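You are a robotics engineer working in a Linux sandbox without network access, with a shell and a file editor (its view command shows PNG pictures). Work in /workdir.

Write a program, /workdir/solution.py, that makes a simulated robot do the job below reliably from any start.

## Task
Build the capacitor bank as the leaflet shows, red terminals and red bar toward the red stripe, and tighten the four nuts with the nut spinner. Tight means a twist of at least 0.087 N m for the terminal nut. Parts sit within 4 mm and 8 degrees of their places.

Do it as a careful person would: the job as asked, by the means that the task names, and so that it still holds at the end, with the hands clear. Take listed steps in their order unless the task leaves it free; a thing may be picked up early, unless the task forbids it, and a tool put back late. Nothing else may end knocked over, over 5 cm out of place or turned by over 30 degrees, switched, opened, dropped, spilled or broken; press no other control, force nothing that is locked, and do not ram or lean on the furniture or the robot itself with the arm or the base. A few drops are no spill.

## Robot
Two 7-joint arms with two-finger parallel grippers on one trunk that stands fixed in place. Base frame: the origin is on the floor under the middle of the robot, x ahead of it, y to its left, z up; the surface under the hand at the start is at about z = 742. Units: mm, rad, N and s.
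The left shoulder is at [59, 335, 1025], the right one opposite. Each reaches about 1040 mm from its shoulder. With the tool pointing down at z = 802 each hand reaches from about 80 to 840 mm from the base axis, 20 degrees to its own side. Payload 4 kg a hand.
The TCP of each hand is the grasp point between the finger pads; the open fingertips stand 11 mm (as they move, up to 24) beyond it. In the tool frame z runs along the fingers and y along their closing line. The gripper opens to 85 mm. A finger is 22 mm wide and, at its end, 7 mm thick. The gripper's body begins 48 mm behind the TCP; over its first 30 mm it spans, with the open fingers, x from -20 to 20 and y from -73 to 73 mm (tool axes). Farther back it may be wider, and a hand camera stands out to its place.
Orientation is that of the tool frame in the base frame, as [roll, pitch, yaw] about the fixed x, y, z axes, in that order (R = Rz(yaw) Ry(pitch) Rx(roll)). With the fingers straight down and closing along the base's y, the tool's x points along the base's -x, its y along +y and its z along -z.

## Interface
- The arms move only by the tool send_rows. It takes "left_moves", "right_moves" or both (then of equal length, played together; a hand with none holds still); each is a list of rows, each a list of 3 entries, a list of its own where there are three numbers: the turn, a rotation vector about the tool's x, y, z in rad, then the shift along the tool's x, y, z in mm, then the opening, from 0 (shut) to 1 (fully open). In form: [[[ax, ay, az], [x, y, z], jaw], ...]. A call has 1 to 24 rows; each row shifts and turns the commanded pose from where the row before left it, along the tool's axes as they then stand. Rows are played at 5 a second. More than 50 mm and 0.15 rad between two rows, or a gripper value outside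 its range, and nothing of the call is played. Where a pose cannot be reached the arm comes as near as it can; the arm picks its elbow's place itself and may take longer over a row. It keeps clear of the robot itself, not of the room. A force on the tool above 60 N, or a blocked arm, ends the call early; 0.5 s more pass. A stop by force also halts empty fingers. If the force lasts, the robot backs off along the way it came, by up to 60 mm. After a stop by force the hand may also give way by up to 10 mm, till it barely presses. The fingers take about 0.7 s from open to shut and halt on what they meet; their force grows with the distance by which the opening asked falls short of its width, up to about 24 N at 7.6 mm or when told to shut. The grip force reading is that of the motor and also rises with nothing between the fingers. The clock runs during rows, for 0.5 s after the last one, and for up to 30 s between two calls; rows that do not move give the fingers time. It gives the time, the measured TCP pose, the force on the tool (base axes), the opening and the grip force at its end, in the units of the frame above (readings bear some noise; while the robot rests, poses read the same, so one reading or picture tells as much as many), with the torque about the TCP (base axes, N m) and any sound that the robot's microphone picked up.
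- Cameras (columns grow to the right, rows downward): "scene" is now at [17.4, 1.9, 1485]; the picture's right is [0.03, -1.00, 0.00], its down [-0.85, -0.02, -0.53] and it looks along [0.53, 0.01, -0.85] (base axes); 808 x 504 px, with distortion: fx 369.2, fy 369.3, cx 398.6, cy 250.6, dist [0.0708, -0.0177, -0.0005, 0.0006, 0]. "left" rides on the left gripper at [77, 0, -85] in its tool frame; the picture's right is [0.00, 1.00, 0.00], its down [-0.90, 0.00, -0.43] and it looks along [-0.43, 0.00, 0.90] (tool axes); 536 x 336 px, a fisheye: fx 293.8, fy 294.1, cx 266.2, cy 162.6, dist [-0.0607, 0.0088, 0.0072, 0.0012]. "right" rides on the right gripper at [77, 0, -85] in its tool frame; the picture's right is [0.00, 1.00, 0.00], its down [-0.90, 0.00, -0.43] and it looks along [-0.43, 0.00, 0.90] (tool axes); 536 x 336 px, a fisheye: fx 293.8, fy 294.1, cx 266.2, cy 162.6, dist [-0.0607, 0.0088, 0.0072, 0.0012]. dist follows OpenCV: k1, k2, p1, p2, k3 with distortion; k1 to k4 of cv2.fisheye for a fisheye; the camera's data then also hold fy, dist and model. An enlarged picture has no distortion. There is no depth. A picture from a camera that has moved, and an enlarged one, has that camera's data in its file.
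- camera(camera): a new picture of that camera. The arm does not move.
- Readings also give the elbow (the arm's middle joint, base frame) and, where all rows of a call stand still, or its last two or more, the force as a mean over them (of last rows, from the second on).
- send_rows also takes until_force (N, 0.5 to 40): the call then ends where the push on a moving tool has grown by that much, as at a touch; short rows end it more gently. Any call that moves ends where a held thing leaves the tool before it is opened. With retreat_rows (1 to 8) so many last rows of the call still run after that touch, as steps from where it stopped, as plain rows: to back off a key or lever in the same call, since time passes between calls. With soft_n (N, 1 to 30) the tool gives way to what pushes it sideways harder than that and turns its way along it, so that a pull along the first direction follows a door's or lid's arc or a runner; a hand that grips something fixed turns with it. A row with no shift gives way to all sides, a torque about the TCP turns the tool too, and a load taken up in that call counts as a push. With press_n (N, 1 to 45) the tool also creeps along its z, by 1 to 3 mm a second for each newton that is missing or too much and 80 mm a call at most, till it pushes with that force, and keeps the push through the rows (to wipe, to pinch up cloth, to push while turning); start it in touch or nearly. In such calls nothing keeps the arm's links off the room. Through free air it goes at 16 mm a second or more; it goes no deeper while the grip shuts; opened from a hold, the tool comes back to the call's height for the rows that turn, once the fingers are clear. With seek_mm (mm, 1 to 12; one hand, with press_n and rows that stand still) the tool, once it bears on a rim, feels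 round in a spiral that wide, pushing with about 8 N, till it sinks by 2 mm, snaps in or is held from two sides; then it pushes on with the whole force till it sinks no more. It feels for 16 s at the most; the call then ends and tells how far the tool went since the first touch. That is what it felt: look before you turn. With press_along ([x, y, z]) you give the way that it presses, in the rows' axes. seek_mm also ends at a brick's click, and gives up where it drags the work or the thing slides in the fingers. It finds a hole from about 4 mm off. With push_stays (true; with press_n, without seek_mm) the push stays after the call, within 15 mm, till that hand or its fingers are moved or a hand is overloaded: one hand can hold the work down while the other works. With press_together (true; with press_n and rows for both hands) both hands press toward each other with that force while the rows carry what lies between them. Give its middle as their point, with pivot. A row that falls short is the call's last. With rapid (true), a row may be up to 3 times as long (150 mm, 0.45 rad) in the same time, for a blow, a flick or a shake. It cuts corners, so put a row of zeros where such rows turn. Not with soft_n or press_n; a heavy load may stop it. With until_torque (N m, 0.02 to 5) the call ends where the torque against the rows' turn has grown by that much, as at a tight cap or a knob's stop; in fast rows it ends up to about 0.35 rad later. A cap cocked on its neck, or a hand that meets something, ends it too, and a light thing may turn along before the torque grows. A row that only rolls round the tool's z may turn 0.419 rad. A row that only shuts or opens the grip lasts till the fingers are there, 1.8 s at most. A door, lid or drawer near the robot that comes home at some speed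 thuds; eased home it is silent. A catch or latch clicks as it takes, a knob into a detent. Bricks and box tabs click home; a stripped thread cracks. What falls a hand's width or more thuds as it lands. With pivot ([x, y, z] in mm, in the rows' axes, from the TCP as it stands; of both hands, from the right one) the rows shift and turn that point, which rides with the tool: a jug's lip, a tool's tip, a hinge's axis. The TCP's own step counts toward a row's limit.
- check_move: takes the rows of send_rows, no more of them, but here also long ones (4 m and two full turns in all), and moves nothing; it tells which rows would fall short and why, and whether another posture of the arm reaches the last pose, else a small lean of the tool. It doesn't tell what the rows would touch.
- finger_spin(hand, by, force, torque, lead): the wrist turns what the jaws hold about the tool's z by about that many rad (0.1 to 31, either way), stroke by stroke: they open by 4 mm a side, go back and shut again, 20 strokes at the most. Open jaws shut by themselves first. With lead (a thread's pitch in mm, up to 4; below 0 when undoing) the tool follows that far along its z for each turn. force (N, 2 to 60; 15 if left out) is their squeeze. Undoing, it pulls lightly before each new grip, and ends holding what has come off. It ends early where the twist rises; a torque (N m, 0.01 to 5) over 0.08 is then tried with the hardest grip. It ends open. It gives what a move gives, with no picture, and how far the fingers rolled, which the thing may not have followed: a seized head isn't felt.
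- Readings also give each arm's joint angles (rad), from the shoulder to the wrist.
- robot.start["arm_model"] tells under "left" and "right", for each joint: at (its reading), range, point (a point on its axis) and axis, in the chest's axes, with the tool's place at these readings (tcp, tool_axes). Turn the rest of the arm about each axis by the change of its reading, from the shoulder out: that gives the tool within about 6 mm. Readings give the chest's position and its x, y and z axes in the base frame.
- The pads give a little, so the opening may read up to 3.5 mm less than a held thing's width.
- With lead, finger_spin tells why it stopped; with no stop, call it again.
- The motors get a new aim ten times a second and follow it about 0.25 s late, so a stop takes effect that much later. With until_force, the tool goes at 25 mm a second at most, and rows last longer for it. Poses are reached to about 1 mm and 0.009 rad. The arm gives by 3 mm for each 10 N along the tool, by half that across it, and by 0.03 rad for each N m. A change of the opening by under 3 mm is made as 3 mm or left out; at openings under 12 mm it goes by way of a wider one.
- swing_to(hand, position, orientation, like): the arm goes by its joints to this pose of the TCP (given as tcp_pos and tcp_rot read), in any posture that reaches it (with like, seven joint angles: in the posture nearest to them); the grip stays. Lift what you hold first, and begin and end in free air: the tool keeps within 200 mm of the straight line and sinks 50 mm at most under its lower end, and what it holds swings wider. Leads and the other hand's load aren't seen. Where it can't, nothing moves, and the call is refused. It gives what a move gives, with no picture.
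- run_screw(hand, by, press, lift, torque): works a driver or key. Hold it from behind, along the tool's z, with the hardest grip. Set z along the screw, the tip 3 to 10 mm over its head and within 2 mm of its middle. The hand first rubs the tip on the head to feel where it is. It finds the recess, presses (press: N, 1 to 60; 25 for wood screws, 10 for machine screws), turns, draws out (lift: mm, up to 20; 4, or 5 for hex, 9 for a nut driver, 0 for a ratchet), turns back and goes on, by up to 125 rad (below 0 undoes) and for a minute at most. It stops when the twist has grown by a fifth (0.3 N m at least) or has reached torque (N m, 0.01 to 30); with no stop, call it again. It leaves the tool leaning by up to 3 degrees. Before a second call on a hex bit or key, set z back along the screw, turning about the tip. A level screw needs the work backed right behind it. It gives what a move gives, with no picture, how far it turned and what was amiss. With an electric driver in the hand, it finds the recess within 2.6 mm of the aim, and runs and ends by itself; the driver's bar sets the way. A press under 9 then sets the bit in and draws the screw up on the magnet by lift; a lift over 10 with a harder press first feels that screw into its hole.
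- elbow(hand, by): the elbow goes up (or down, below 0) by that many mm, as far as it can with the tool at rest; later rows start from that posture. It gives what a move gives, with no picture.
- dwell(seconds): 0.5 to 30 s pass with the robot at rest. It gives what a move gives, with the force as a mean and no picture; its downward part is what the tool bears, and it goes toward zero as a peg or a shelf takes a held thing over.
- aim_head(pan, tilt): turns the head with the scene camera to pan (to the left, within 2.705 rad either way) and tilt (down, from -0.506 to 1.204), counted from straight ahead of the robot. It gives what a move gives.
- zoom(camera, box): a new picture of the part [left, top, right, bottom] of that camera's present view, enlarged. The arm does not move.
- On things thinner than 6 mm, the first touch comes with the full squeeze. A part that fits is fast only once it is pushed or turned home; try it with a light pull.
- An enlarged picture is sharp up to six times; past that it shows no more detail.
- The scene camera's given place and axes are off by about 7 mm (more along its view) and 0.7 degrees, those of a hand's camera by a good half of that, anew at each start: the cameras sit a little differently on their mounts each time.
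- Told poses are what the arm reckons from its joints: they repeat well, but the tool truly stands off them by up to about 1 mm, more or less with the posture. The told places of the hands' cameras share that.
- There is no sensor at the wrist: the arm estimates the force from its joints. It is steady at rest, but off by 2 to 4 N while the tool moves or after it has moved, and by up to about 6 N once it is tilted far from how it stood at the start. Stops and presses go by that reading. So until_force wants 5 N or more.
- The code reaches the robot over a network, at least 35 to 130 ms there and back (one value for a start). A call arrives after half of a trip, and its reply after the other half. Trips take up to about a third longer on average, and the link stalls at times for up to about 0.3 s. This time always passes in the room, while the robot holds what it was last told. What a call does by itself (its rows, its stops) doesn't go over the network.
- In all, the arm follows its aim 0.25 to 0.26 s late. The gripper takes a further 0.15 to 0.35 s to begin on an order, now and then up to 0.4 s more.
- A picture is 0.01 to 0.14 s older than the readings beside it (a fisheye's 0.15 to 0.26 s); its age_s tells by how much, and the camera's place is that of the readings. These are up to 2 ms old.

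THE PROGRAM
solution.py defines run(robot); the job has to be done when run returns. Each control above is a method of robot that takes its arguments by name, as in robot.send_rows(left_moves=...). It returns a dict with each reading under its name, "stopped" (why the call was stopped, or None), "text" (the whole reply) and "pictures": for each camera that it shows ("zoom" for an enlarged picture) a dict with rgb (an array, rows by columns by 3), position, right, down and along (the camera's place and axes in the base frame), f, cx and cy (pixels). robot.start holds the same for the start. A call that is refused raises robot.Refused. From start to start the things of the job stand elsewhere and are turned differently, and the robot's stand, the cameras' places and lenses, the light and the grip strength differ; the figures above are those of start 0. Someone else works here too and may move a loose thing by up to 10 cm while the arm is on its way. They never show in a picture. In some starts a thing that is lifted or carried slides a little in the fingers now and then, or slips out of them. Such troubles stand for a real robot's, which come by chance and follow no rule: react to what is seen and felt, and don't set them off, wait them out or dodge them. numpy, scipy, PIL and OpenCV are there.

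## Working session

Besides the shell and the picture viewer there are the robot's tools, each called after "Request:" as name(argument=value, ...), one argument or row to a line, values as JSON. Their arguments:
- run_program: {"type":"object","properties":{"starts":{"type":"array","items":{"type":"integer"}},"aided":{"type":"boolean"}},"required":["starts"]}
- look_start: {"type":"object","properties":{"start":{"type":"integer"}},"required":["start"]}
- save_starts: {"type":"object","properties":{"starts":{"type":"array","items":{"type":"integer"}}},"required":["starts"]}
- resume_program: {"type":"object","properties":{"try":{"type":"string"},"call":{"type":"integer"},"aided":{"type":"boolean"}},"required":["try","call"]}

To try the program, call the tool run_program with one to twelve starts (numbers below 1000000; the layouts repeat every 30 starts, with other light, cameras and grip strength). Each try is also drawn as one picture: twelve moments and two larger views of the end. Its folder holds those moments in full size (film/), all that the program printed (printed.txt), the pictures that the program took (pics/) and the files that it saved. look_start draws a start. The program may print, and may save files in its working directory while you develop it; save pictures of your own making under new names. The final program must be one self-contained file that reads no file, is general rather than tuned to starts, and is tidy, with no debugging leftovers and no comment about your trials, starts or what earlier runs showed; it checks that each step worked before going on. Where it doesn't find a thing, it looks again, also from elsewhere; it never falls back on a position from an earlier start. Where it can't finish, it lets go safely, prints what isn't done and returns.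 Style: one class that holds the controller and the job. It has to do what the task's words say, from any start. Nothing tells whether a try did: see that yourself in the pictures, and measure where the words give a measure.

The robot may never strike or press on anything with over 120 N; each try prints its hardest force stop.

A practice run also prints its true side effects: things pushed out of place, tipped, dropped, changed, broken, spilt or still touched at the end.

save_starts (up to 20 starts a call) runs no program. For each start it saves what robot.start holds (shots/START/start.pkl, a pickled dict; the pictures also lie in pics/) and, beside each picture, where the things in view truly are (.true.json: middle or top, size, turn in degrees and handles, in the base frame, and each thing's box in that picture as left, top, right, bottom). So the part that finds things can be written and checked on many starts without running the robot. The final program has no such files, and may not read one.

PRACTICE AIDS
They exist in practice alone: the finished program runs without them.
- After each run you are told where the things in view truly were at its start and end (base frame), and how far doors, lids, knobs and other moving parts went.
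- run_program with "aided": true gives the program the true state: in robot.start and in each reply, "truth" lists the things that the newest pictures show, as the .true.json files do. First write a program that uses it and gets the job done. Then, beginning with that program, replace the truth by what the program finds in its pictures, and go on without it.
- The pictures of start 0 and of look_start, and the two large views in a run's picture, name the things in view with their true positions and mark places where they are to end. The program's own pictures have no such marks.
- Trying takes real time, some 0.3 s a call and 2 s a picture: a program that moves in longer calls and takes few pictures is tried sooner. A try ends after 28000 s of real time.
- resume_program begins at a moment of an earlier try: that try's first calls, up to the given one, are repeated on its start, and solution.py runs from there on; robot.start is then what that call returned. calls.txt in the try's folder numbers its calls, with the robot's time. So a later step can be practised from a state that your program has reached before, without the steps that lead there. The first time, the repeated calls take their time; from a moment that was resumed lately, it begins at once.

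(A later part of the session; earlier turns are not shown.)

```bash
cd /workdir && sed -n 520,1050p src/main.py
```

```text
def hexagon(z):
    turns = [flat(0, 0, z, side * np.pi / 3) for side in range(6)]
    points = np.vstack([place(turn, grid([5], np.linspace(-2, 2, 5), [0])) for turn in turns])
    return points, np.repeat([turn[:3, 0] for turn in turns], 5, axis=0)


def spinner_edges(eye):
    """The spinner's edges. From afar, its bright steel mirrors the mat at the rims and looks thinner."""
    from_behind = eye[0] < -100
    shaft, socket = (3.3, 7.25) if norm(eye[1:]) < 125 else (2.9, 6.5)
    rods = [(np.arange(-8, 4, 2.0), [12.3, 12.5, 12.8, 13.0, 13.2, 13.1], "yellow"),
            (np.arange(40 if from_behind else 16, 105, 4.0), shaft, "any"), (np.arange(114, 134, 1.5), socket, "any")]
    bands = [(-14.5, 12, -1, 0.7, "yellow", "dark"), (SPINNER_TIP[0] - 0.3, socket - 0.15, 1, 0.2, "any", "any")]
    if from_behind:
        bands += [(105.7, shaft, 1, 0.3, "any", "any"), (112.3, socket, 1, -0.8, "any", "any")]
    else:
        rods += [(np.arange(-80, -40, 2.0), np.linspace(16.4, 16.0, 20), "dark")]
        bands += [(-79, 16.3, 1, 0.7, "yellow", "dark")]
    found = [flanks(grid(stations, [0], [0]), (1, 0, 0), radius, eye, colour) for stations, radius, colour in rods]
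    for x, radius, way, least_facing, inside, outside in bands:
        points, normals = (place(frame(turn=(0, np.pi / 2, 0)), part) for part in circle(0, 0, radius, 0, radius / 8))
        keep = normals[:, 1:] @ eye[1:] / norm(eye[1:]) > least_facing
        outward = np.tile((way, 0.0, 0.0), (keep.sum(), 1))
        found.append((points[keep] + (x, 0, 0), np.cross((1, 0, 0), normals[keep]), outward, inside, outside))
    return found


def edges(kind, eye):
    """The edges by which a thing is measured, as seen from eye; all in the thing's own frame."""
    if kind == "plate":
        found = [slab_edge(contour(0, 0, 74.3, 41.3, 1, 0.3, 4), 4.6, eye, "not mat", "mat"),
                 level_edge(contour(0, -36.5, 50, 3.4, 0, PLATE_TOP, 4), "reddish", "grey")]
        for x in RINGS:
            found += [far_edge(circle(x, 0, 30, 28.2, 4), eye, "dark"), far_edge(hole(circle(x, 0, 25.6, 27.3, 4)), eye, "dark")]
        return found
    if kind == "capacitor":
        found = [far_edge(circle(0, 0, 24.8, 78, 3), eye, "reddish"),
                 level_edge(hole(circle(0, 0, 19.6, 79.8, 3)), "reddish", "dark"),
                 level_edge(circle(0, ROWS[0], 9.1, 80.3, 1.5), "red")]
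        return found + [far_edge(circle(0, y, 5.9, COLLAR_TOP - 0.5, 1.5), eye, "grey") for y in ROWS]
    if kind == "barrier":
        return [slab_edge(contour(0, 0, 46, 23, 3, 0, 3), 2.5, eye, "light")] + [
            slab_edge(hole(contour(x, y, 7.5, 6.3, 6.3, 0)), 2.5, eye, "light") for x in RINGS for y in ROWS]
    if kind in BARS:
        outline = contour(0, 0, 41, 7, 2, 0, 1.5)
        return [slab_edge(outline, BAR_THICKNESS, eye, "tan", keep=abs(outline[0][:, 0]) > 22),
                level_edge(contour(0, -5.2, 8.5, 1.25, 0, 26.6, 1.2), "tan")] + [
            slab_edge(hole(contour(x, 0, 4.5, 3.5, 3.5, 0, 1.5)), BAR_THICKNESS, eye, "tan") for x in RINGS]
    if kind == "holder":
        return [slab_edge(contour(0, 0, 80, 18, 1, 0, 4), 7.5, eye, "tan")]
    if kind == "nut":
        return [level_edge(hexagon(NUT_HEIGHT), "grey")]
    if kind == "stud":
        return [level_edge(circle(0, 0, radius, z, 0.5), "any") for radius, z in ((2, 0), (3, -1))]
    return spinner_edges(eye)


def edges_in_view(view, kind, pose, blockers):
    """Yields those points of each edge that nothing hides, with what it takes to probe across them.

    That is: the points, the step across the edge that moves them by one pixel, their pixels, the edge's normals
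    in the picture, the mm per pixel, and the colours inside and outside.
    """
    eye = view["camera"][:3, 3]
    steps = np.r_[1.5:30:1.5, 30:220:3]
    for points, tangents, normals, inside, outside in edges(kind, place(inv(pose), eye)):
        spots = place(pose, points)
        distance = norm(eye - spots, axis=1, keepdims=True)
        rays = spots[:, None] + steps[:, None] * ((eye - spots) / distance)[:, None]
        pixels = project(view, spots)
        clear = ((pixels > 4) & (pixels < np.array(view["rgb"].shape[1::-1]) - 5)).all(axis=1)
        for other, solids in [(pose, SOLIDS[kind][1:])] + list(blockers) + view["gripper"]:
            clear &= (clearance(rays, other, solids) > np.minimum(0.12 * steps - 0.3, 1.2)).all(axis=1)
        if clear.any():
            along, out = (20 * (project(view, place(pose, points + 0.05 * way)) - pixels) for way in (tangents, normals))
            across = along[:, ::-1] * (1, -1) / norm(along, axis=1, keepdims=True)
            gain = np.sum(across * out, axis=1, keepdims=True)
            columns = points, normals / np.maximum(abs(gain), 0.2), pixels, across * np.sign(gain), distance / view["f"]
            yield *(column[clear] for column in columns), inside, outside


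def edge_merit(view, near, far, inside, outside):
    """The colour's step between two sets of pixels, and how well those between two others fit an edge's colours."""
    step = sample(view["smooth"], near[1]) - sample(view["smooth"], near[0])
    strength = norm(step - 0.5 * step.mean(axis=2, keepdims=True), axis=2)
    within, beyond, other = (sample(view["maps"][colour], pixels) for colour, pixels in zip((inside, inside, outside), (*far, far[1])))
    return strength, np.minimum(strength / 0.15, 1 + 0.3 * strength) * (0.15 + within) * (1.15 - beyond) * (0.5 + other)


def find_edges(view, kind, pose, span, blockers):
    """Looks up to span mm to both sides of the thing's edges.

    Returns, for each edge point in plain view: the point, the pixel where the edge was found,
    the edge's normal in mm per pixel, and how clear the edge was (0 to 1).
    """
    results = [(np.zeros((0, 3)), np.zeros((0, 2)), np.zeros((0, 2)), np.zeros(0))]
    for points, _, pixels, across, scale, inside, outside in edges_in_view(view, kind, pose, blockers):
        limit = int(np.ceil(2 * max(span / scale.mean(), 2)))
        offsets = np.arange(-limit, limit + 1) / 2
        probes = [pixels[:, None] + (offsets + shift)[:, None] * across[:, None] for shift in (-1, 1, -3, 3)]
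        strength, merit = edge_merit(view, probes[:2], probes[2:], inside, outside)
        merit *= (strength >= np.roll(strength, 1, axis=1)) & (strength >= np.roll(strength, -1, axis=1))
        best = (merit * np.exp(-0.7 * (2 * offsets / limit) ** 2))[:, 1:-1].argmax(axis=1) + 1
        each = np.arange(len(best))
        before, at, after = (strength[each, best + shift] for shift in (-1, 0, 1))
        offset = offsets[best] + 0.25 * np.clip((before - after) / np.minimum(before - 2 * at + after, -1e-6), -2, 2)
        results.append((points, pixels + offset[:, None] * across, across * scale, ramp(merit[each, best], 0.04, 0.3)))
    return tuple(np.concatenate(column) for column in zip(*results))


def scan(views, kind, guess, spread, axes, blockers):
    """Tries many poses within twice spread of guess; returns, in units of spread, the one that lies best on the edges."""
    seen = [(view, edge) for view in views for edge in edges_in_view(view, kind, guess, blockers)]
    random = np.random.default_rng(0)
    trials = random.uniform(-2, 2, (3000, 6)) * (spread > 0)
    for scatter in (0.25, 0.1, 0.04):
        poses = axes @ frame(*np.hsplit(trials * spread, 2)) @ inv(axes) @ guess
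        total = np.zeros(len(trials))
        for view, (points, pixel_step, _, _, scale, inside, outside) in seen:
            probes = [project(view, (points + way * pixel_step) @ poses[:, :3, :3].transpose(0, 2, 1) + poses[:, None, :3, 3])
                      for way in np.array([-1, 1]) * max(1.5, (0.3 + 1.5 * scatter) / scale.mean())]
            total += edge_merit(view, probes, probes, inside, outside)[1].sum(axis=1)
        best = trials[np.argsort(-total * (1 - 0.01 * np.sum(trials ** 2, axis=1)))[:25]]
        trials = np.repeat(best, 40, axis=0) + scatter * random.normal(size=(1000, 6)) * (spread > 0)
    return best[0]


def fit(views, kind, guess, spread, axes, blockers=(), start=(0,) * 6, spans=(2.5, 1.5, 1, 0.7), camera_spread=(0,) * 6):
    """Fits a thing's edges to the pictures, beginning at start (in units of spread).

    spread tells how far off guess may be, along and about axes, and camera_spread the same for the camera's mount.
    Returns the pose, the share of its edges that agree, and the mount's change.
    """
    spread = np.r_[spread, camera_spread]
    free = np.flatnonzero(spread)

    def moved(values):
        change = np.zeros(12)
        change[free] = values * spread[free]
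        mount = frame(change[6:9], change[9:])
        pose = axes @ frame(change[:3], change[3:6]) @ inv(axes) @ guess
        return pose, [dict(view, camera=view["camera"] @ mount) for view in views], mount

    def misses(values):
        pose, shifted, _ = moved(values)
        return np.concatenate([np.sum((project(view, place(pose, points)) - pixels) * normals, axis=1)
                               for view, (points, pixels, normals, _) in zip(shifted, found)])

    values = np.r_[start, np.zeros(6)][free]
    for span in spans:
        pose, shifted, _ = moved(values)
        found = [find_edges(view, kind, pose, span, blockers) for view in shifted]
        clarity = np.concatenate([columns[3] for columns in found])
        if len(clarity) < 12:
            return guess, 0.0, np.eye(4)
        for tolerance in np.array([0.6, 0.4, 0.25, 0.25]) * span:
            miss = misses(values)
            slopes = np.column_stack([(misses(values + 1e-4 * unit) - miss) / 1e-4 for unit in np.eye(len(free))])
            weights = clarity / (1 + (miss / tolerance) ** 2) ** 2 * 2000 * len(views) / len(miss)
            values -= np.linalg.solve(slopes.T * weights @ slopes + np.eye(len(free)), slopes.T * weights @ miss + values)
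    pose, _, mount = moved(values)
    pixel_size = np.concatenate([norm(columns[2], axis=1) for columns in found])
    return pose, np.mean((clarity > 0.3) & (abs(misses(values)) < np.maximum(0.45, 1.7 * pixel_size))), mount


def locate(views, kind, guess, spread, wide_spread, axes, blockers=()):
    """A thing's pose and the share of its edges that agree: within spread of guess or, if that fits poorly, wide_spread."""
    pose, agreement, _ = fit(views, kind, guess, spread, axes, blockers)
    if agreement < 0.85:
        start = scan(views, kind, guess, np.array(wide_spread), axes, blockers)
        other, other_agreement, _ = fit(views, kind, guess, wide_spread, axes, blockers, start, (1.5, 1, 0.7))
        if other_agreement > agreement + 0.04:
            return other, other_agreement
    return pose, agreement


class Builder:
    """Controls both arms and does the job. A step that goes wrong raises RuntimeError and is begun afresh."""

    def __init__(self, robot):
        self.robot, self.readings, self.lens = robot, robot.start, robot.start["pictures"]
        self.opening = dict.fromkeys(HANDS, FULL_OPENING)
        self.level = dict.fromkeys(HANDS, TABLE)
        self.correction, self.gain = {}, {}
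        self.things, self.held = {}, {}
        self.fallen, self.mounted, self.tight = set(), [], []
        self.misses, self.turned, self.idle_twists = Counter(), Counter(), {hand: [] for hand in HANDS}
        self.overview = self.spinner_home = None

    # Arms

    def call(self, control, **arguments):
        """Uses one of the robot's controls, and notices when a held thing has slipped out."""
        self.readings = getattr(self.robot, control)(**arguments)
        stopped = self.readings["stopped"]
        for hand, hold in list(self.held.items()):
            if self.width(hand) < 0.6 * hold.width or f"({hand} hand): the held thing left" in (stopped or ""):
                self.release(hand, 10)
                raise RuntimeError(f"the {hold.name} has slipped out of the {hand} hand")
        return stopped

    def tool(self, hand):
        turn = Rotation.from_euler("xyz", self.readings[hand + "_tcp_rot"]).as_rotvec()
        return frame(self.readings[hand + "_tcp_pos"], turn)

    def width(self, hand):
        return self.readings[hand + "_width"]

    def play(self, hand, poses, **options):
        """Sends the hand through these poses and tells why it was stopped, if it was."""
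        rows = []
        for before, after in zip([self.tool(hand)] + poses, poses):
            step = inv(before) @ after
            only_rolls = norm(step[:3, 3]) < 1.2 and norm(turn_of(step)[:2]) < 0.004
            parts = [before] + between(before, after, 45, 0.4 if only_rolls else 0.14)
            for step in (inv(first) @ second for first, second in zip(parts, parts[1:])):
                rows.append([turn_of(step).tolist(), step[:3, 3].tolist(), self.opening[hand] / FULL_OPENING])
        for first in range(0, len(rows), 24):
            stopped = self.call("send_rows", **{hand + "_moves": rows[first:first + 24]}, **options)
            if stopped:
                return stopped
        return None

    def follow(self, hand, poses):
        """Plays poses through free air; the hand has to arrive."""
        stopped = self.play(hand, poses)
        miss = inv(poses[-1]) @ self.tool(hand)
        if stopped or norm(miss[:3, 3]) > 10 or norm(turn_of(miss)) > 0.05:
            raise RuntimeError(f"the {hand} hand did not arrive ({stopped or 'out of reach'})")

    def move(self, hand, goal, step=40.0):
        self.follow(hand, between(self.tool(hand), goal, step, 0.13))

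    def settle(self, hand, goal):
        """Moves to goal and corrects what the arm misses sideways."""
        for _ in range(4):
            self.move(hand, goal, 25)
            if apart(self.tool(hand), goal) < 0.5:
                return

    def approach(self, hand, goal, force=8.0, step=4.0):
        """Goes gently to goal, or until it touches something, and tells how many mm short it ended."""
        self.play(hand, between(self.tool(hand), goal, step, 0.13), until_force=force)
        return (inv(self.tool(hand)) @ goal)[2, 3]

    def grip(self, hand, opening):
        """Drives the fingers to that opening and returns the one that they reach."""
        self.opening[hand] = float(min(opening, FULL_OPENING))
        self.play(hand, [self.tool(hand)] * 3)
        return self.width(hand)

    def swing(self, hand, goal):
        """Goes by the joints to a downward pose, with the elbow straight up."""
        _, direction, lean, bend = posture(hand, goal)
        joints = [-SIDE[hand] * direction, lean, 0, bend, 0, np.pi - lean - bend, -SIDE[hand] * roll_of(hand, goal)]
        orientation = Rotation.from_matrix(goal[:3, :3]).as_euler("xyz")
        stopped = self.call("swing_to", hand=hand, position=goal[:3, 3].tolist(), orientation=orientation.tolist(),
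                            like=[float(angle) for angle in joints])
        if stopped:
            raise RuntimeError(f"the {hand} arm was stopped ({stopped})")

    def cruise(self, hand):
        """The height at which the hand, and what hangs from it, passes over everything on the table."""
< truncated lines 264-273 >
...nd))] for point in (start, end)]
        poses = []
        for first, last in zip(corners, corners[1:]):
            count = int(np.ceil(norm(last - first) / 32))
            poses += [above(hand, point, point[2], roll) for point in np.linspace(first, last, count + 1)[1:]]
        if poses:
            self.follow(hand, poses)
        self.swing(hand, above(hand, end, corners[-1][2], np.clip(roll_of(hand, goal), -2.9, 2.9)))

    def park(self, hand):
        """Takes the hand up and aside, out of the way of the head's camera and of the other arm."""
        direction = 0.0 if hand == "left" else -0.4
        x, y = SHOULDER[hand][:2] + 345 * np.array([np.cos(direction), np.sin(direction)])
        if norm(self.tool(hand)[:3, 3] - (x, y, PARKED)) > 20:
            self.travel(hand, downward(x, y, PARKED, direction + SIDE[hand] * np.pi / 2))

    def use(self, hand):
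        self.park(other_hand(hand))

    def hover(self, hand, position, back=0.0):
        """Takes the hand over position; that many mm back from it, its camera looks down more steeply."""
        self.use(hand)
        roll = 0.0 if back else np.clip(roll_of(hand, self.tool(hand)), -2.5, 2.5)
        self.travel(hand, above(hand, position, CRUISE, roll) @ frame((-back, 0, 0)))

    # Pictures

    def zoom(self, camera, box):
        """An enlarged picture with its camera's frame. A hand's camera is placed from the TCP, which reads truer."""
        picture = self.robot.zoom(camera=camera, box=[float(edge) for edge in box])["pictures"]["zoom"]
        axes = np.column_stack([picture["right"], picture["down"], picture["along"]])
        pose = frame(picture["position"], Rotation.from_matrix(axes).as_rotvec())
        if camera in HANDS:
            pose[:3, 3] = self.tool(camera)[:3, 3] + pose[:3, :3] @ MOUNT[:3, :3].T @ MOUNT[:3, 3]
        rgb = self.balanced(camera, picture["rgb"].astype(np.float32))
        return {"rgb": rgb, "smooth": cv2.GaussianBlur(rgb, (0, 0), 0.8), "maps": colour_maps(rgb), "f": picture["f"],
                "centre": (picture["cx"], picture["cy"]), "camera": pose @ self.correction.get(camera, np.eye(4)),
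                "gripper": [(self.tool(hand), gripper_solids(self.width(hand))[4 * (hand == camera):]) for hand in HANDS]}

    def balanced(self, camera, rgb):
        """The picture without its colour cast, judged by the mat where enough of it shows."""
        red, green, blue = cv2.split(rgb)
        mat = (red < 0.7 * green) & (abs(blue - 1.05 * green) < 0.2 * green) & (green > 30)
        if mat.mean() > 0.15 or camera not in self.gain:
            self.gain[camera] = MAT / np.median(rgb[mat] if mat.any() else rgb.reshape(-1, 3), axis=0)
        return rgb * self.gain[camera]

    def look(self, hand, point, radius):
        """An enlarged picture of the hand's camera that holds everything within radius of point."""
        self.call("dwell", seconds=0.5)
        lens = self.lens[hand]
        seen = place(inv(self.tool(hand) @ MOUNT @ self.correction.get(hand, np.eye(4))), point)
        angle = np.arctan2(norm(seen[:2]), seen[2])
        bent = angle * (1 + lens["dist"][0] * angle ** 2)
        middle = seen[:2] / max(norm(seen[:2]), 1e-6) * bent * lens["f"] + (lens["cx"], lens["cy"])
        size = np.array(lens["rgb"].shape[1::-1])
        half = np.clip(lens["f"] * np.arctan2(radius, norm(seen)), 55, 0.45 * size.min())
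        middle = np.clip(middle, half, size - half)
        return self.zoom(hand, np.r_[middle - half, middle + half])

    # Finding things

    def kind(self, name):
        return "fallen " * (name in self.fallen) + kind_of(name)

    def obstacles(self, *but):
        return [(pose, SOLIDS[self.kind(name)]) for name, pose in self.things.items() if name not in but]

    def vacant(self, pose, *but):
        """Whether none of the noted things stands in that place."""
        return all(clearance(pose[:3, 3] + (0, 0, 3), *obstacle) > 2 for obstacle in self.obstacles(*but))

    def note(self, name, pose):
        """Notes where a thing stands. What is mounted goes with the plate, and a twin cannot be in the same place."""
        for other in list(self.things):
            if name == "plate" and other in self.mounted:
                self.things[other] = pose @ inv(self.things[name]) @ self.things[other]
            elif {name, other} == set(CAPACITORS) and other not in self.mounted and apart(pose, self.things[other]) < 30:
                del self.things[other]
        self.things[name] = pose
        self.fallen.discard(name)

    def glimpses(self, name):
        """The places where the head's last picture shows something like that thing."""
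        return [pose for score, pose in search(self.overview, kind_of(name), (200, -460), (860, 400), TABLE, 4) if score > 0.45]

    def survey(self, *but):
        """Looks over the mat with the head's camera and notes roughly where the loose things lie."""
        for hand in HANDS:
            self.park(hand)
        self.call("aim_head", pan=0.0, tilt=1.0)
        lens = self.lens["scene"]
        self.overview = self.zoom("scene", np.tile([lens["cx"], lens["cy"]], 2) + lens["f"] * np.array([-0.62, -0.45, 0.62, 0.33]))
        names = [name for name in LOOSE if name not in list(but) + self.mounted + [hold.name for hold in self.held.values()]]
        for name in names:
            self.things.pop(name, None)
        for name in names:
            for pose in [pose for pose in self.glimpses(name) if self.vacant(pose)][:1]:
                self.note(name, pose)

    def blockers(self, name, guess):
        """What may hide the named thing, if it is at guess: the bank's other parts and what the hands hold."""
        shift = guess @ inv(self.things[name]) if name == "plate" and self.mounted else np.eye(4)
        return ([(shift @ self.things[other], SOLIDS[kind_of(other)]) for other in self.mounted if other != name]
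                + [(self.tool(hand) @ hold.frame, SOLIDS[self.kind(hold.name)]) for hand, hold in self.held.items()])

    def measure(self, hand, name, guesses, view, slack):
        """Looks for a thing's edges within twice slack of each guess and notes the best fit; tells whether there was one."""
        kind = kind_of(name)
        turn = {"stud": 0, "nut": 0.27}.get(kind, slack / radius_of(kind))
        spread = np.array([slack, slack, 0 if hand in self.correction else 6, 0, 0, turn])
        found, best = None, {"nut": 0.77, "stud": 0.77, "spinner": 0.45}.get(kind, 0.65)
        for guess in guesses:
            if best < 0.93:
                pose, agreement = locate([view], kind, guess, spread, spread, flat(*guess[:3, 3], yaw_of(guess)), self.blockers(name, guess))
                if agreement > best:
                    found, best = pose, agreement
        if found is not None:
            self.note(name, found)
        return found is not None

    def inspect(self, hand, name, guess=None):
        """Takes a close picture of a thing, at guess or where it is noted, and measures it."""
        kind, guess = kind_of(name), self.things[name] if guess is None else guess
        return self.measure(hand, name, [guess], self.look(hand, middle_of(kind, guess), radius_of(kind) + 12), 2.5)

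    def candidates(self, hand, view, name, kind, position, span):
        """Scores and places, within span of position, that look like a thing of that kind and are not taken; the best first.

        A nut may lie on the holder as well as on the mat.
        """
        small, found = "nut" in kind, []
        ignored = [name] if small or "fallen" in kind else [other for other in self.things if name == "plate" or other not in self.mounted]
        for height in (0, HOLDER_TOP) if small and "holder" in self.things else (0,):
            for score, pose in search(view, kind, position[:2] - span, position[:2] + span, self.level[hand] + height, 3 + 7 * small, 2 - small):
                rests = not height or clearance(pose[:3, 3], self.things["holder"], SOLIDS["holder"]) < 3
                if score > (0.88 if small else 0.6) and rests and self.vacant(pose, *ignored):
                    found.append((score, pose))
        return sorted(found, key=lambda entry: -entry[0])

    def recognise(self, hand, name, view, places):
        """Measures an upright thing at one of these places. By their colours alone, a bar's two ends look alike."""
        turns = (0, np.pi) if name in BARS else (0,)
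        return self.measure(hand, name, [pose @ flat(0, 0, 0, turn) for pose in places for turn in turns], view, 4)

    def examine(self, hand, name, position):
        """Looks closely from above at what may be the named thing, upright or fallen over; tells whether it is."""
        kind = kind_of(name)
        self.hover(hand, position, 40)
        view = self.look(hand, position, 2 * radius_of(kind) + 20)
        upright, fallen = (self.candidates(hand, view, name, each, position, radius_of(kind)) for each in (kind, "fallen " + kind))
        if self.recognise(hand, name, view, [pose for _, pose in upright]):
            return True
        if fallen and fallen[0][0] > max([0.72] + [score for score, _ in upright]):
            self.note(name, fallen[0][1])
            self.fallen.add(name)
            return True
        return False

    def sight(self, hand, name, position):
        """Looks with the hand's camera for a loose thing at or near position; tells whether it was found."""
        kind = kind_of(name)
        self.hover(hand, position)
        view = self.look(hand, np.r_[position[:2], TABLE], 200)
        doubtful = self.candidates(hand, view, name, kind, position, 125)
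        if kind != "nut":
            noted = [self.things[name]] if name in self.things else []
            if self.recognise(hand, name, view, noted + [pose for _, pose in doubtful]):
                return hand in self.correction or self.calibrate(hand, name)
            doubtful = []
        if "fallen " + kind in PATCHES:
            doubtful += self.candidates(hand, view, name, "fallen " + kind, position, 125)
        return any(self.examine(hand, name, pose[:3, 3]) for _, pose in doubtful[:4])

    def calibrate(self, hand, name):
        """Finds how the hand's camera sits on its mount by looking at one thing from several poses."""
        pose = self.things[name]
        first = np.copysign(1.6, roll_of(hand, self.tool(hand)))
        views = []
        for roll, height, tilts in ((first, 1000, [0]), (0, CRUISE, [0.35, -0.35]), (-first, 890, [0])):
            station = above(hand, pose[:3, 3], height, roll)
            self.travel(hand, station)
            for tilt in tilts:
                self.move(hand, station @ frame(turn=(tilt, 0, 0)))
                views.append(self.look(hand, pose[:3, 3], radius_of(name) + 25))
            self.move(hand, station)
        pose, agreement, change = fit(views, name, pose, (10, 10, 10, 0, 0, 0.05), pose, spans=(14, 10, 7, 4, 2, 1, 0.7, 0.7),
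                                      camera_spread=(5, 5, 5, 0.01, 0.01, 0.01))
        if agreement < 0.8:
            raise RuntimeError(f"the {name} was not seen alike from all sides")
        self.correction[hand], self.level[hand] = change, pose[2, 3]
        self.note(name, pose)
        return True

    @staticmethod
    def nearer_hand(position, hands=HANDS):
        return min(hands, key=lambda hand: bearing(hand, position)[0] - 250 * (hand == "left"))

    def finds_on_peg(self, name):
        """Looks for a nut on the holder's pegs."""
        self.find("holder")
        holder = self.things["holder"]
        hand = min(HANDS, key=lambda each: self.tool(each)[2, 3])
        pegs = np.roll(PEGS, -sum(kind_of(other) == "nut" for other in self.mounted))
        return any(self.inspect(hand, name, holder @ flat(x, 0, PEG_TOP)) for x in pegs)

    def find(self, name, hands=HANDS):
        """Locates a loose thing: where it was last seen, else where it belongs or the head sees it, else all over the mat."""
        def seen_near(positions):
            return any(self.sight(self.nearer_hand(position, hands), name, position) for position in positions)

        last = self.things[name][:3, 3] if name in self.things else None
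        if last is not None and seen_near([last]):
            return
        if name != "plate":
            self.things.pop(name, None)
        if kind_of(name) == "nut":
            if self.finds_on_peg(name):
                return
            hints = [self.things[other] for other in ("holder", "plate")]
        else:
            self.survey(name)
            hints = self.glimpses(name)
        sweep = grid(np.arange(280, 701, 140), np.arange(300, -261, -140), [TABLE])
        middle = sweep.mean(axis=0) if last is None else last
        if not seen_near([pose[:3, 3] for pose in hints] + sorted(sweep, key=lambda position: norm(position - middle))):
            raise RuntimeError(f"the {name} is nowhere to be seen")

    # Handling things

    def room(self, name, tool, opening):
        """How much room the gripper has, in that pose, to all but the named thing and what lies under its fingertips."""
        points = place(tool, solid_points(gripper_solids(opening)))
        lowest = points[:, 2].min()
        return min([100] + [clearance(points, pose, [solid for solid in solids if pose[2, 3] + solid[5] > lowest]).min()
                            for pose, solids in self.obstacles(name)])

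    def plan(self, name, pose, ways):
        """The merit of the best of these ways of taking a thing from that pose, and that way, if any is possible."""
        options = [(-np.inf, None)]
        for hand, grasp, goal in ways:
            taking = pose @ grasp.frame
            ease = min(ease_of(hand, taking), ease_of(hand, goal), 0.6)
            if ease > 0:
                ease = min(ease, self.room(name, taking, grasp.opening) / 15, self.room(name, taking, grasp.width) / 15,
                           self.room(name, goal, grasp.width + 7) + 2)
            if ease > 0:
                drawbacks = grasp.drawback + 0.2 * self.misses[name, hand, id(grasp)] + 0.2 * (hand == "right")
                options.append((ease - drawbacks - 0.02 * abs(roll_of(hand, taking) - roll_of(hand, goal)), Way(hand, grasp, goal)))
        return max(options, key=lambda option: option[0])

    def free_places(self, name, righted=True):
        """The freest poses on the bare mat, within reach of both hands, in which the thing can be left."""
        kind = self.kind(name)
        attitude = RIGHTED[kind] if righted and kind in RIGHTED else lying(kind)
        outline = place(attitude, solid_points(SOLIDS[kind])) * (1, 1, 0)
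        spots = [spot for spot in grid(np.arange(300, 601, 30), np.arange(-180, 151, 30), [TABLE])
                 if max(bearing(hand, spot)[0] for hand in HANDS) < reach(CRUISE) - 20]
        poses = [flat(*spot, yaw) for spot in spots for yaw in np.arange(8) * np.pi / 4]
```

```bash
cd /workdir && sed -n 1050,1320p src/main.py
```

```text
        poses = [flat(*spot, yaw) for spot in spots for yaw in np.arange(8) * np.pi / 4]
        points = np.array([place(pose, outline) for pose in poses])
        room = np.min([clearance(points + (0, 0, 2), *obstacle).min(axis=1) for obstacle in self.obstacles(name)], axis=0)
        freedom = np.minimum(room, 60) * sample(self.overview["maps"]["mat"], project(self.overview, points)).mean(axis=1) ** 4
        return [poses[index] @ attitude for index in np.argsort(-freedom)[:64] if freedom[index] > 3]

    def pick(self, name, way):
        """Takes a thing that has just been found."""
        hand, grasp, _ = way
        over = 40 if name in self.fallen else top_of(kind_of(name)) - place(grasp.frame, (0, 0, fingertip(grasp.width)))[2] + 8
        self.use(hand)
        self.opening[hand] = grasp.opening
        self.misses[name, hand, id(grasp)] += 1
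        self.travel(hand, self.things[name] @ grasp.frame)
        self.move(hand, backed(self.things[name] @ grasp.frame, over + 20))
        if name not in self.fallen and not self.inspect(hand, name):
            raise RuntimeError(f"the {name} is not where it was")
        goal = self.things[name] @ grasp.frame
        self.settle(hand, backed(goal, over))
        if self.approach(hand, goal) > 2:
            raise RuntimeError(f"the fingers met something on their way to the {name}")
        self.settle(hand, goal)
        if not grasp.width / 3 < self.grip(hand, 0) < grasp.width + 2.5:
            raise RuntimeError(f"the fingers did not get hold of the {name}")
        self.misses[name, hand, id(grasp)] -= 1
        if name == "spinner" and self.spinner_home is None:
            self.spinner_home = self.things[name]
        if self.kind(name) == "fallen nut":
            grasp = EDGE_GRASPS[self.width(hand) < 7.5]
        del self.things[name]
        self.held[hand] = Hold(name, inv(grasp.frame), min(self.width(hand), grasp.width))
        self.move(hand, lifted(self.tool(hand), over + 10), 15)
        self.check_hold(hand)

    def check_hold(self, hand):
        """Measures how the held thing sits in the fingers, and returns its frame in the tool's frame."""
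        hold, tool = self.held[hand], self.tool(hand)
        if hold.name in self.fallen:
            return hold.frame
        kind, guess = kind_of(hold.name), tool @ hold.frame
        views = [self.look(hand, middle_of(kind, guess), radius_of(kind) + 12)]
        spreads = (1.0, 0.7, 1.0, 0.005, 0.01, 0.02), (1.5, 0.5, 4, 0.005, 0.01 if kind == "spinner" else 0.06, 0.015)
        if self.drives(hand):
            views.append(self.look(hand, place(guess, (120, 0, 0)), 28))
            spreads = (0.3, 0.5, 0, 0.008, 0.02, 0.004), (1, 0.5, 0, 0.015, 0.04, 0.004)
        pose, agreement = locate(views, kind, guess, *spreads, tool @ frame((0, 0, 12)))
        if agreement > 0.55:
            self.held[hand] = hold._replace(frame=inv(tool) @ pose)
        return self.held[hand].frame

    def release(self, hand, wider):
        """Opens the fingers that much wider than what they held, which is then noted on the table below."""
        name, held_frame, width = self.held.pop(hand)
        pose = self.tool(hand) @ held_frame
        self.note(name, flat(*pose[:2, 3], self.level[hand], yaw_of(pose)) @ lying(kind_of(name)))
        self.grip(hand, width + wider)

    def let_go(self, hand, wider):
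        self.release(hand, wider)
        self.move(hand, backed(self.tool(hand), 45), 15)

    def put_down(self, hand, pose):
        """Sets the held thing on the mat in that pose."""
        self.travel(hand, pose @ inv(self.held[hand].frame))
        self.move(hand, lifted(pose @ inv(self.held[hand].frame), 30))
        goal = pose @ inv(self.check_hold(hand))
        self.move(hand, lifted(goal, 8), 15)
        self.approach(hand, lifted(goal, -6), 6, 2)
        self.let_go(hand, 14)

    def lay_aside(self, hand):
        """Sets what the hand holds on a free part of the mat."""
        name, held_frame, width = self.held[hand]

        def ease(pose):
            return min(ease_of(hand, pose @ inv(held_frame)), self.room(name, pose @ inv(held_frame), width + 14) / 15)

        self.survey(name, "holder")
        places = [pose for pose in self.free_places(name) if ease(pose) > 0]
        if not places:
            raise RuntimeError(f"there is no room for the {name}")
        self.put_down(hand, max(places, key=ease))

    def relocate(self, name, ways):
        """Sets a thing that has fallen over, or lies awkwardly, down where one of these ways can begin."""
        self.survey(name, "holder")
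        kind = self.kind(name)
        for grasps in (GRASPS, MAKESHIFT_GRASPS):
            rights, options = name in self.fallen and grasps is GRASPS, [(-np.inf, None, None)]
            for pose in self.free_places(name, rights):
                merit, way = self.plan(name, self.things[name], ways_to(kind, [pose], grasps))
                if way and not rights:
                    merit += self.plan(name, pose, ways_to(kind, [pose]) if name in self.fallen else ways)[0]
                options.append((merit, way, pose))
            _, way, pose = max(options, key=lambda option: option[0])
            if way:
                self.pick(name, way)
                return self.lay_aside(way.hand) if kind == "fallen nut" else self.put_down(way.hand, pose)
        raise RuntimeError(f"neither hand can get at the {name}")

    def fetch(self, name, ways):
        """Gets a thing into a hand for the best of these ways, and returns that way."""
        for _ in range(5):
            self.find(name)
            way = name not in self.fallen and self.plan(name, self.things[name], ways)[1]
            if way:
                self.pick(name, way)
                return way
            self.relocate(name, ways)
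        raise RuntimeError(f"the {name} will not stand within reach")

    # Building the bank

    def seats(self, name):
        """The poses in which a part sits rightly in the bank."""
        plate = self.things["plate"]
        if name in CAPACITORS:
            return [plate @ flat(RINGS[CAPACITORS.index(name)], 0, PLATE_TOP)]
        height = plate[2, 3] + PLATE_TOP
        if name == "barrier":
            first, second = (self.things[capacitor][:2, 3] for capacitor in CAPACITORS)
            yaw = np.arctan2(*(second - first)[::-1])
            return [flat(*(first + second) / 2, height + CAN_TOP, yaw + turn) for turn in (0, np.pi)]
        barrier = self.things["barrier"]
        yaw = yaw_of(barrier) + np.pi * (np.cos(yaw_of(barrier) - yaw_of(plate)) < 0) + np.pi * BARS.index(name)
        return [flat(*barrier[:2, 3], height + COLLAR_TOP, yaw) @ flat(0, ROWS[0], 0)]

    def stud(self, nut):
        """The frame on the tip of the stud that a nut belongs on."""
        plate = self.things["plate"]
        return flat(*self.things["barrier"][:2, 3], plate[2, 3], yaw_of(plate)) @ flat(*STUDS[nut], PLATE_TOP + STUD_TOP)

    def sees(self, hand, goal, names):
        """Measures the named things of the bank from over goal, a little aside so that what is held does not hide them."""
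        stations = [goal @ frame(shift) for shift in ((-70, 0, 0), (-50, 70, 0), (-50, -70, 0), (0, 80, 0), (0, -80, 0))]
        missing = list(names)
        for station in sorted(stations, key=lambda pose: bearing(hand, pose[:3, 3])[0] > reach(self.cruise(hand))):
            self.travel(hand, station)
            missing = [name for name in missing if not self.inspect(hand, name)]
            if not missing:
                return True
        return False

    def aim(self, hand, goal, names):
        if not self.sees(hand, goal, names):
            raise RuntimeError(f"the {' or the '.join(names)} is not seen in its place")

    def confirm(self, hand, name, seat):
        """Looks whether a part that was let go of here sits in its seat; if so, it counts as mounted."""
        last_seen, self.things[name] = self.things[name], seat
        if not (self.inspect(hand, name) or self.sees(hand, self.tool(hand), [name])):
            self.things[name] = last_seen
        elif apart(seat, self.things[name]) < 3.5 and (name in STUDS or abs(yaw_of(inv(seat) @ self.things[name])) < np.radians(7.5)):
            self.mounted.append(name)
        return name in self.mounted

    def already_in(self, name, seat):
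        """Whether a part that slipped out over the bank has come down in its seat."""
        if name not in self.things or apart(self.things[name], seat) > 20:
            return False
        hand = self.nearer_hand(seat[:3, 3])
        self.hover(hand, seat[:3, 3], 60)
        return self.confirm(hand, name, seat)

    def insert(self, hand, seat):
        """Lowers the held part into its seat."""
        name = self.held[hand].name
        entry = SEATING[kind_of(name)][0]
        self.travel(hand, seat @ inv(self.held[hand].frame))
        for _ in range(3):
            self.move(hand, lifted(seat @ inv(self.held[hand].frame), entry + 18), 25)
            goal = seat @ inv(self.check_hold(hand))
            self.settle(hand, lifted(goal, entry + 2.5))
            if self.approach(hand, lifted(goal, -3)) > 5.5:
                self.play(hand, [self.tool(hand)] * 3, press_n=8, seek_mm=3)
            if self.tool(hand)[2, 3] - goal[2, 3] < 2.5:
                return
        self.move(hand, lifted(self.tool(hand), entry + 18), 10)
        raise RuntimeError(f"the {name} would not go into its place")

    def install(self, name):
        """Takes a part from the mat and sets it into the bank."""
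        kind = kind_of(name)
        if self.already_in(name, self.seats(name)[0]):
            return
        hand, grasp, goal = self.fetch(name, ways_to(kind, self.seats(name)))
        self.aim(hand, goal, {"capacitor": ["plate"], "barrier": CAPACITORS}.get(kind, ["barrier"]))
        seat = min(self.seats(name), key=lambda pose: norm(turn_of(inv(goal) @ pose @ grasp.frame)))
        self.insert(hand, seat)
        self.let_go(hand, SEATING[kind][1])
        if not self.confirm(hand, name, seat):
            raise RuntimeError(f"the {name} does not sit in its place")

    def turn(self, hand, tip, by, step, wobble=0.0, **options):
        """Turns the hand clockwise about tip from where it stands, step rad a row; tip spirals out by wobble and in again."""
        parts = np.linspace(0, 1, 3 + int(abs(by) / step))[1:]
        shifts = wobble * np.sin(np.pi * parts) * np.array([np.cos(3.6 * by * parts), np.sin(3.6 * by * parts), 0 * parts])
        return self.play(hand, [self.tool(hand) @ frame(tip + shift, (0, 0, by * part)) @ frame(-tip)
                                for part, shift in zip(parts, shifts.T)], **options)

    def turn_from(self, hand, start):
        """How far the hand has turned clockwise since start."""
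        return (yaw_of(start) - yaw_of(self.tool(hand)) + 0.4) % (2 * np.pi) - 0.4

    def nut_ways(self, nut):
        """The ways of holding a nut midway through half a turn on its stud, the fingers' short side toward the next stud."""
        stud, ways = self.stud(nut), []
        for hand in HANDS:
            outward = wrap(yaw_of(stud) + np.copysign(np.pi / 2, STUDS[nut][1]) - bearing(hand, stud[:3, 3])[1])
            roll, aside = (outward, -NUT_ASIDE) if abs(outward) < np.pi / 2 else (wrap(outward + np.pi), NUT_ASIDE)
            ways += [Way(hand, grasp, rolled(hand, stud[:3, 3], roll, inv(grasp.frame)[:3, 3]))
                     for grasp in GRASPS["nut"] if np.isclose(inv(grasp.frame)[0, 3], aside)]
        return ways

    def start_nut(self, nut):
        """Takes a nut, sets it on its stud and gives it its first two half turns with the fingers."""
        if self.already_in(nut, lifted(self.stud(nut), -2)):
            return
        if self.held:
            self.lay_spinner_back()
        hand, _, goal = self.fetch(nut, self.nut_ways(nut))
        first, last = np.clip(roll_of(hand, goal) + np.array([np.pi, -np.pi]) / 2, -2.9, 2.9)
        self.things["stud"] = self.stud(nut)
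        self.aim(hand, rolled(hand, goal[:3, 3], first, np.zeros(3)), ["stud"])
        stud = self.things.pop("stud")
        start = rolled(hand, stud[:3, 3], first, self.held[hand].frame[:3, 3])
        self.travel(hand, start)
        self.move(hand, lifted(start, 25))
        tip = self.check_hold(hand)[:3, 3]
        start = rolled(hand, stud[:3, 3], first, tip)
        self.settle(hand, lifted(start, 3))
        self.approach(hand, lifted(start, -4), 5)
        self.play(hand, [lifted(start, self.tool(hand)[2, 3] - start[2, 3])] * 3, press_n=5)
        self.turn(hand, tip, first - last, 0.24, press_n=5, until_torque=0.25)
        self.turned[nut] = self.turn_from(hand, start)
        again = lifted(start, self.tool(hand)[2, 3] - start[2, 3])
        self.release(hand, 5)
        self.move(hand, lifted(self.tool(hand), 9))
        self.turn(hand, tip, -self.turn_from(hand, start), 0.38)
        self.settle(hand, lifted(again, 7))
        if self.approach(hand, again, 6) < 2 and self.grip(hand, 0) > 8:
            self.turn(hand, tip, first - last, 0.24, press_n=5, until_torque=0.25)
            self.turned[nut] += self.turn_from(hand, start)
        self.grip(hand, 15)
        self.move(hand, lifted(self.tool(hand), 30), 15)
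        if not self.confirm(hand, nut, lifted(stud, -2)):
            raise RuntimeError(f"the {nut} is not on its stud")

    def straighten(self, name):
        """Turns a capacitor back in its ring, since turning its nuts drags it clockwise.

        Before the tightening it is set a little the other way; after it only the play of the whole bank is left.
        """
        target, near_enough, most = np.radians((0, 4, 3) if self.tight else (3, 2, 12))
        nuts = [nut for row in ROWS for nut in STUDS if STUDS[nut] == (RINGS[CAPACITORS.index(name)], row)]
        grasps = [downward(0, 0, 62 + fingertip(50), yaw) for yaw in (0, np.pi)]
        hand, grasp = max(((hand, grasp) for hand in HANDS for grasp in grasps),
                          key=lambda option: ease_of(option[0], self.seats(name)[0] @ option[1]) + 0.1 * (option[0] == "left"))
        self.use(hand)
        self.opening[hand] = 64
        for tries_left in (2, 1, 0):
            self.aim(hand, self.seats(name)[0] @ grasp, ["plate"] + nuts)
            plate, first, second = self.things["plate"], *(self.things[nut][:2, 3] for nut in nuts)
            twist = wrap(np.arctan2(*(second - first)[::-1]) - np.pi / 2 - yaw_of(plate))
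            if abs(twist - target) < near_enough or (not tries_left and abs(twist) < np.radians(7.5)):
                return
            if tries_left:
                middle = flat(*(first + second) / 2, plate[2, 3] + PLATE_TOP, yaw_of(plate))
                before, after = (middle @ flat(0, 0, 0, half * np.clip(twist - target, -most, most)) @ grasp for half in (0.5, -0.5))
                self.travel(hand, before)
                self.settle(hand, lifted(before, 45))
```

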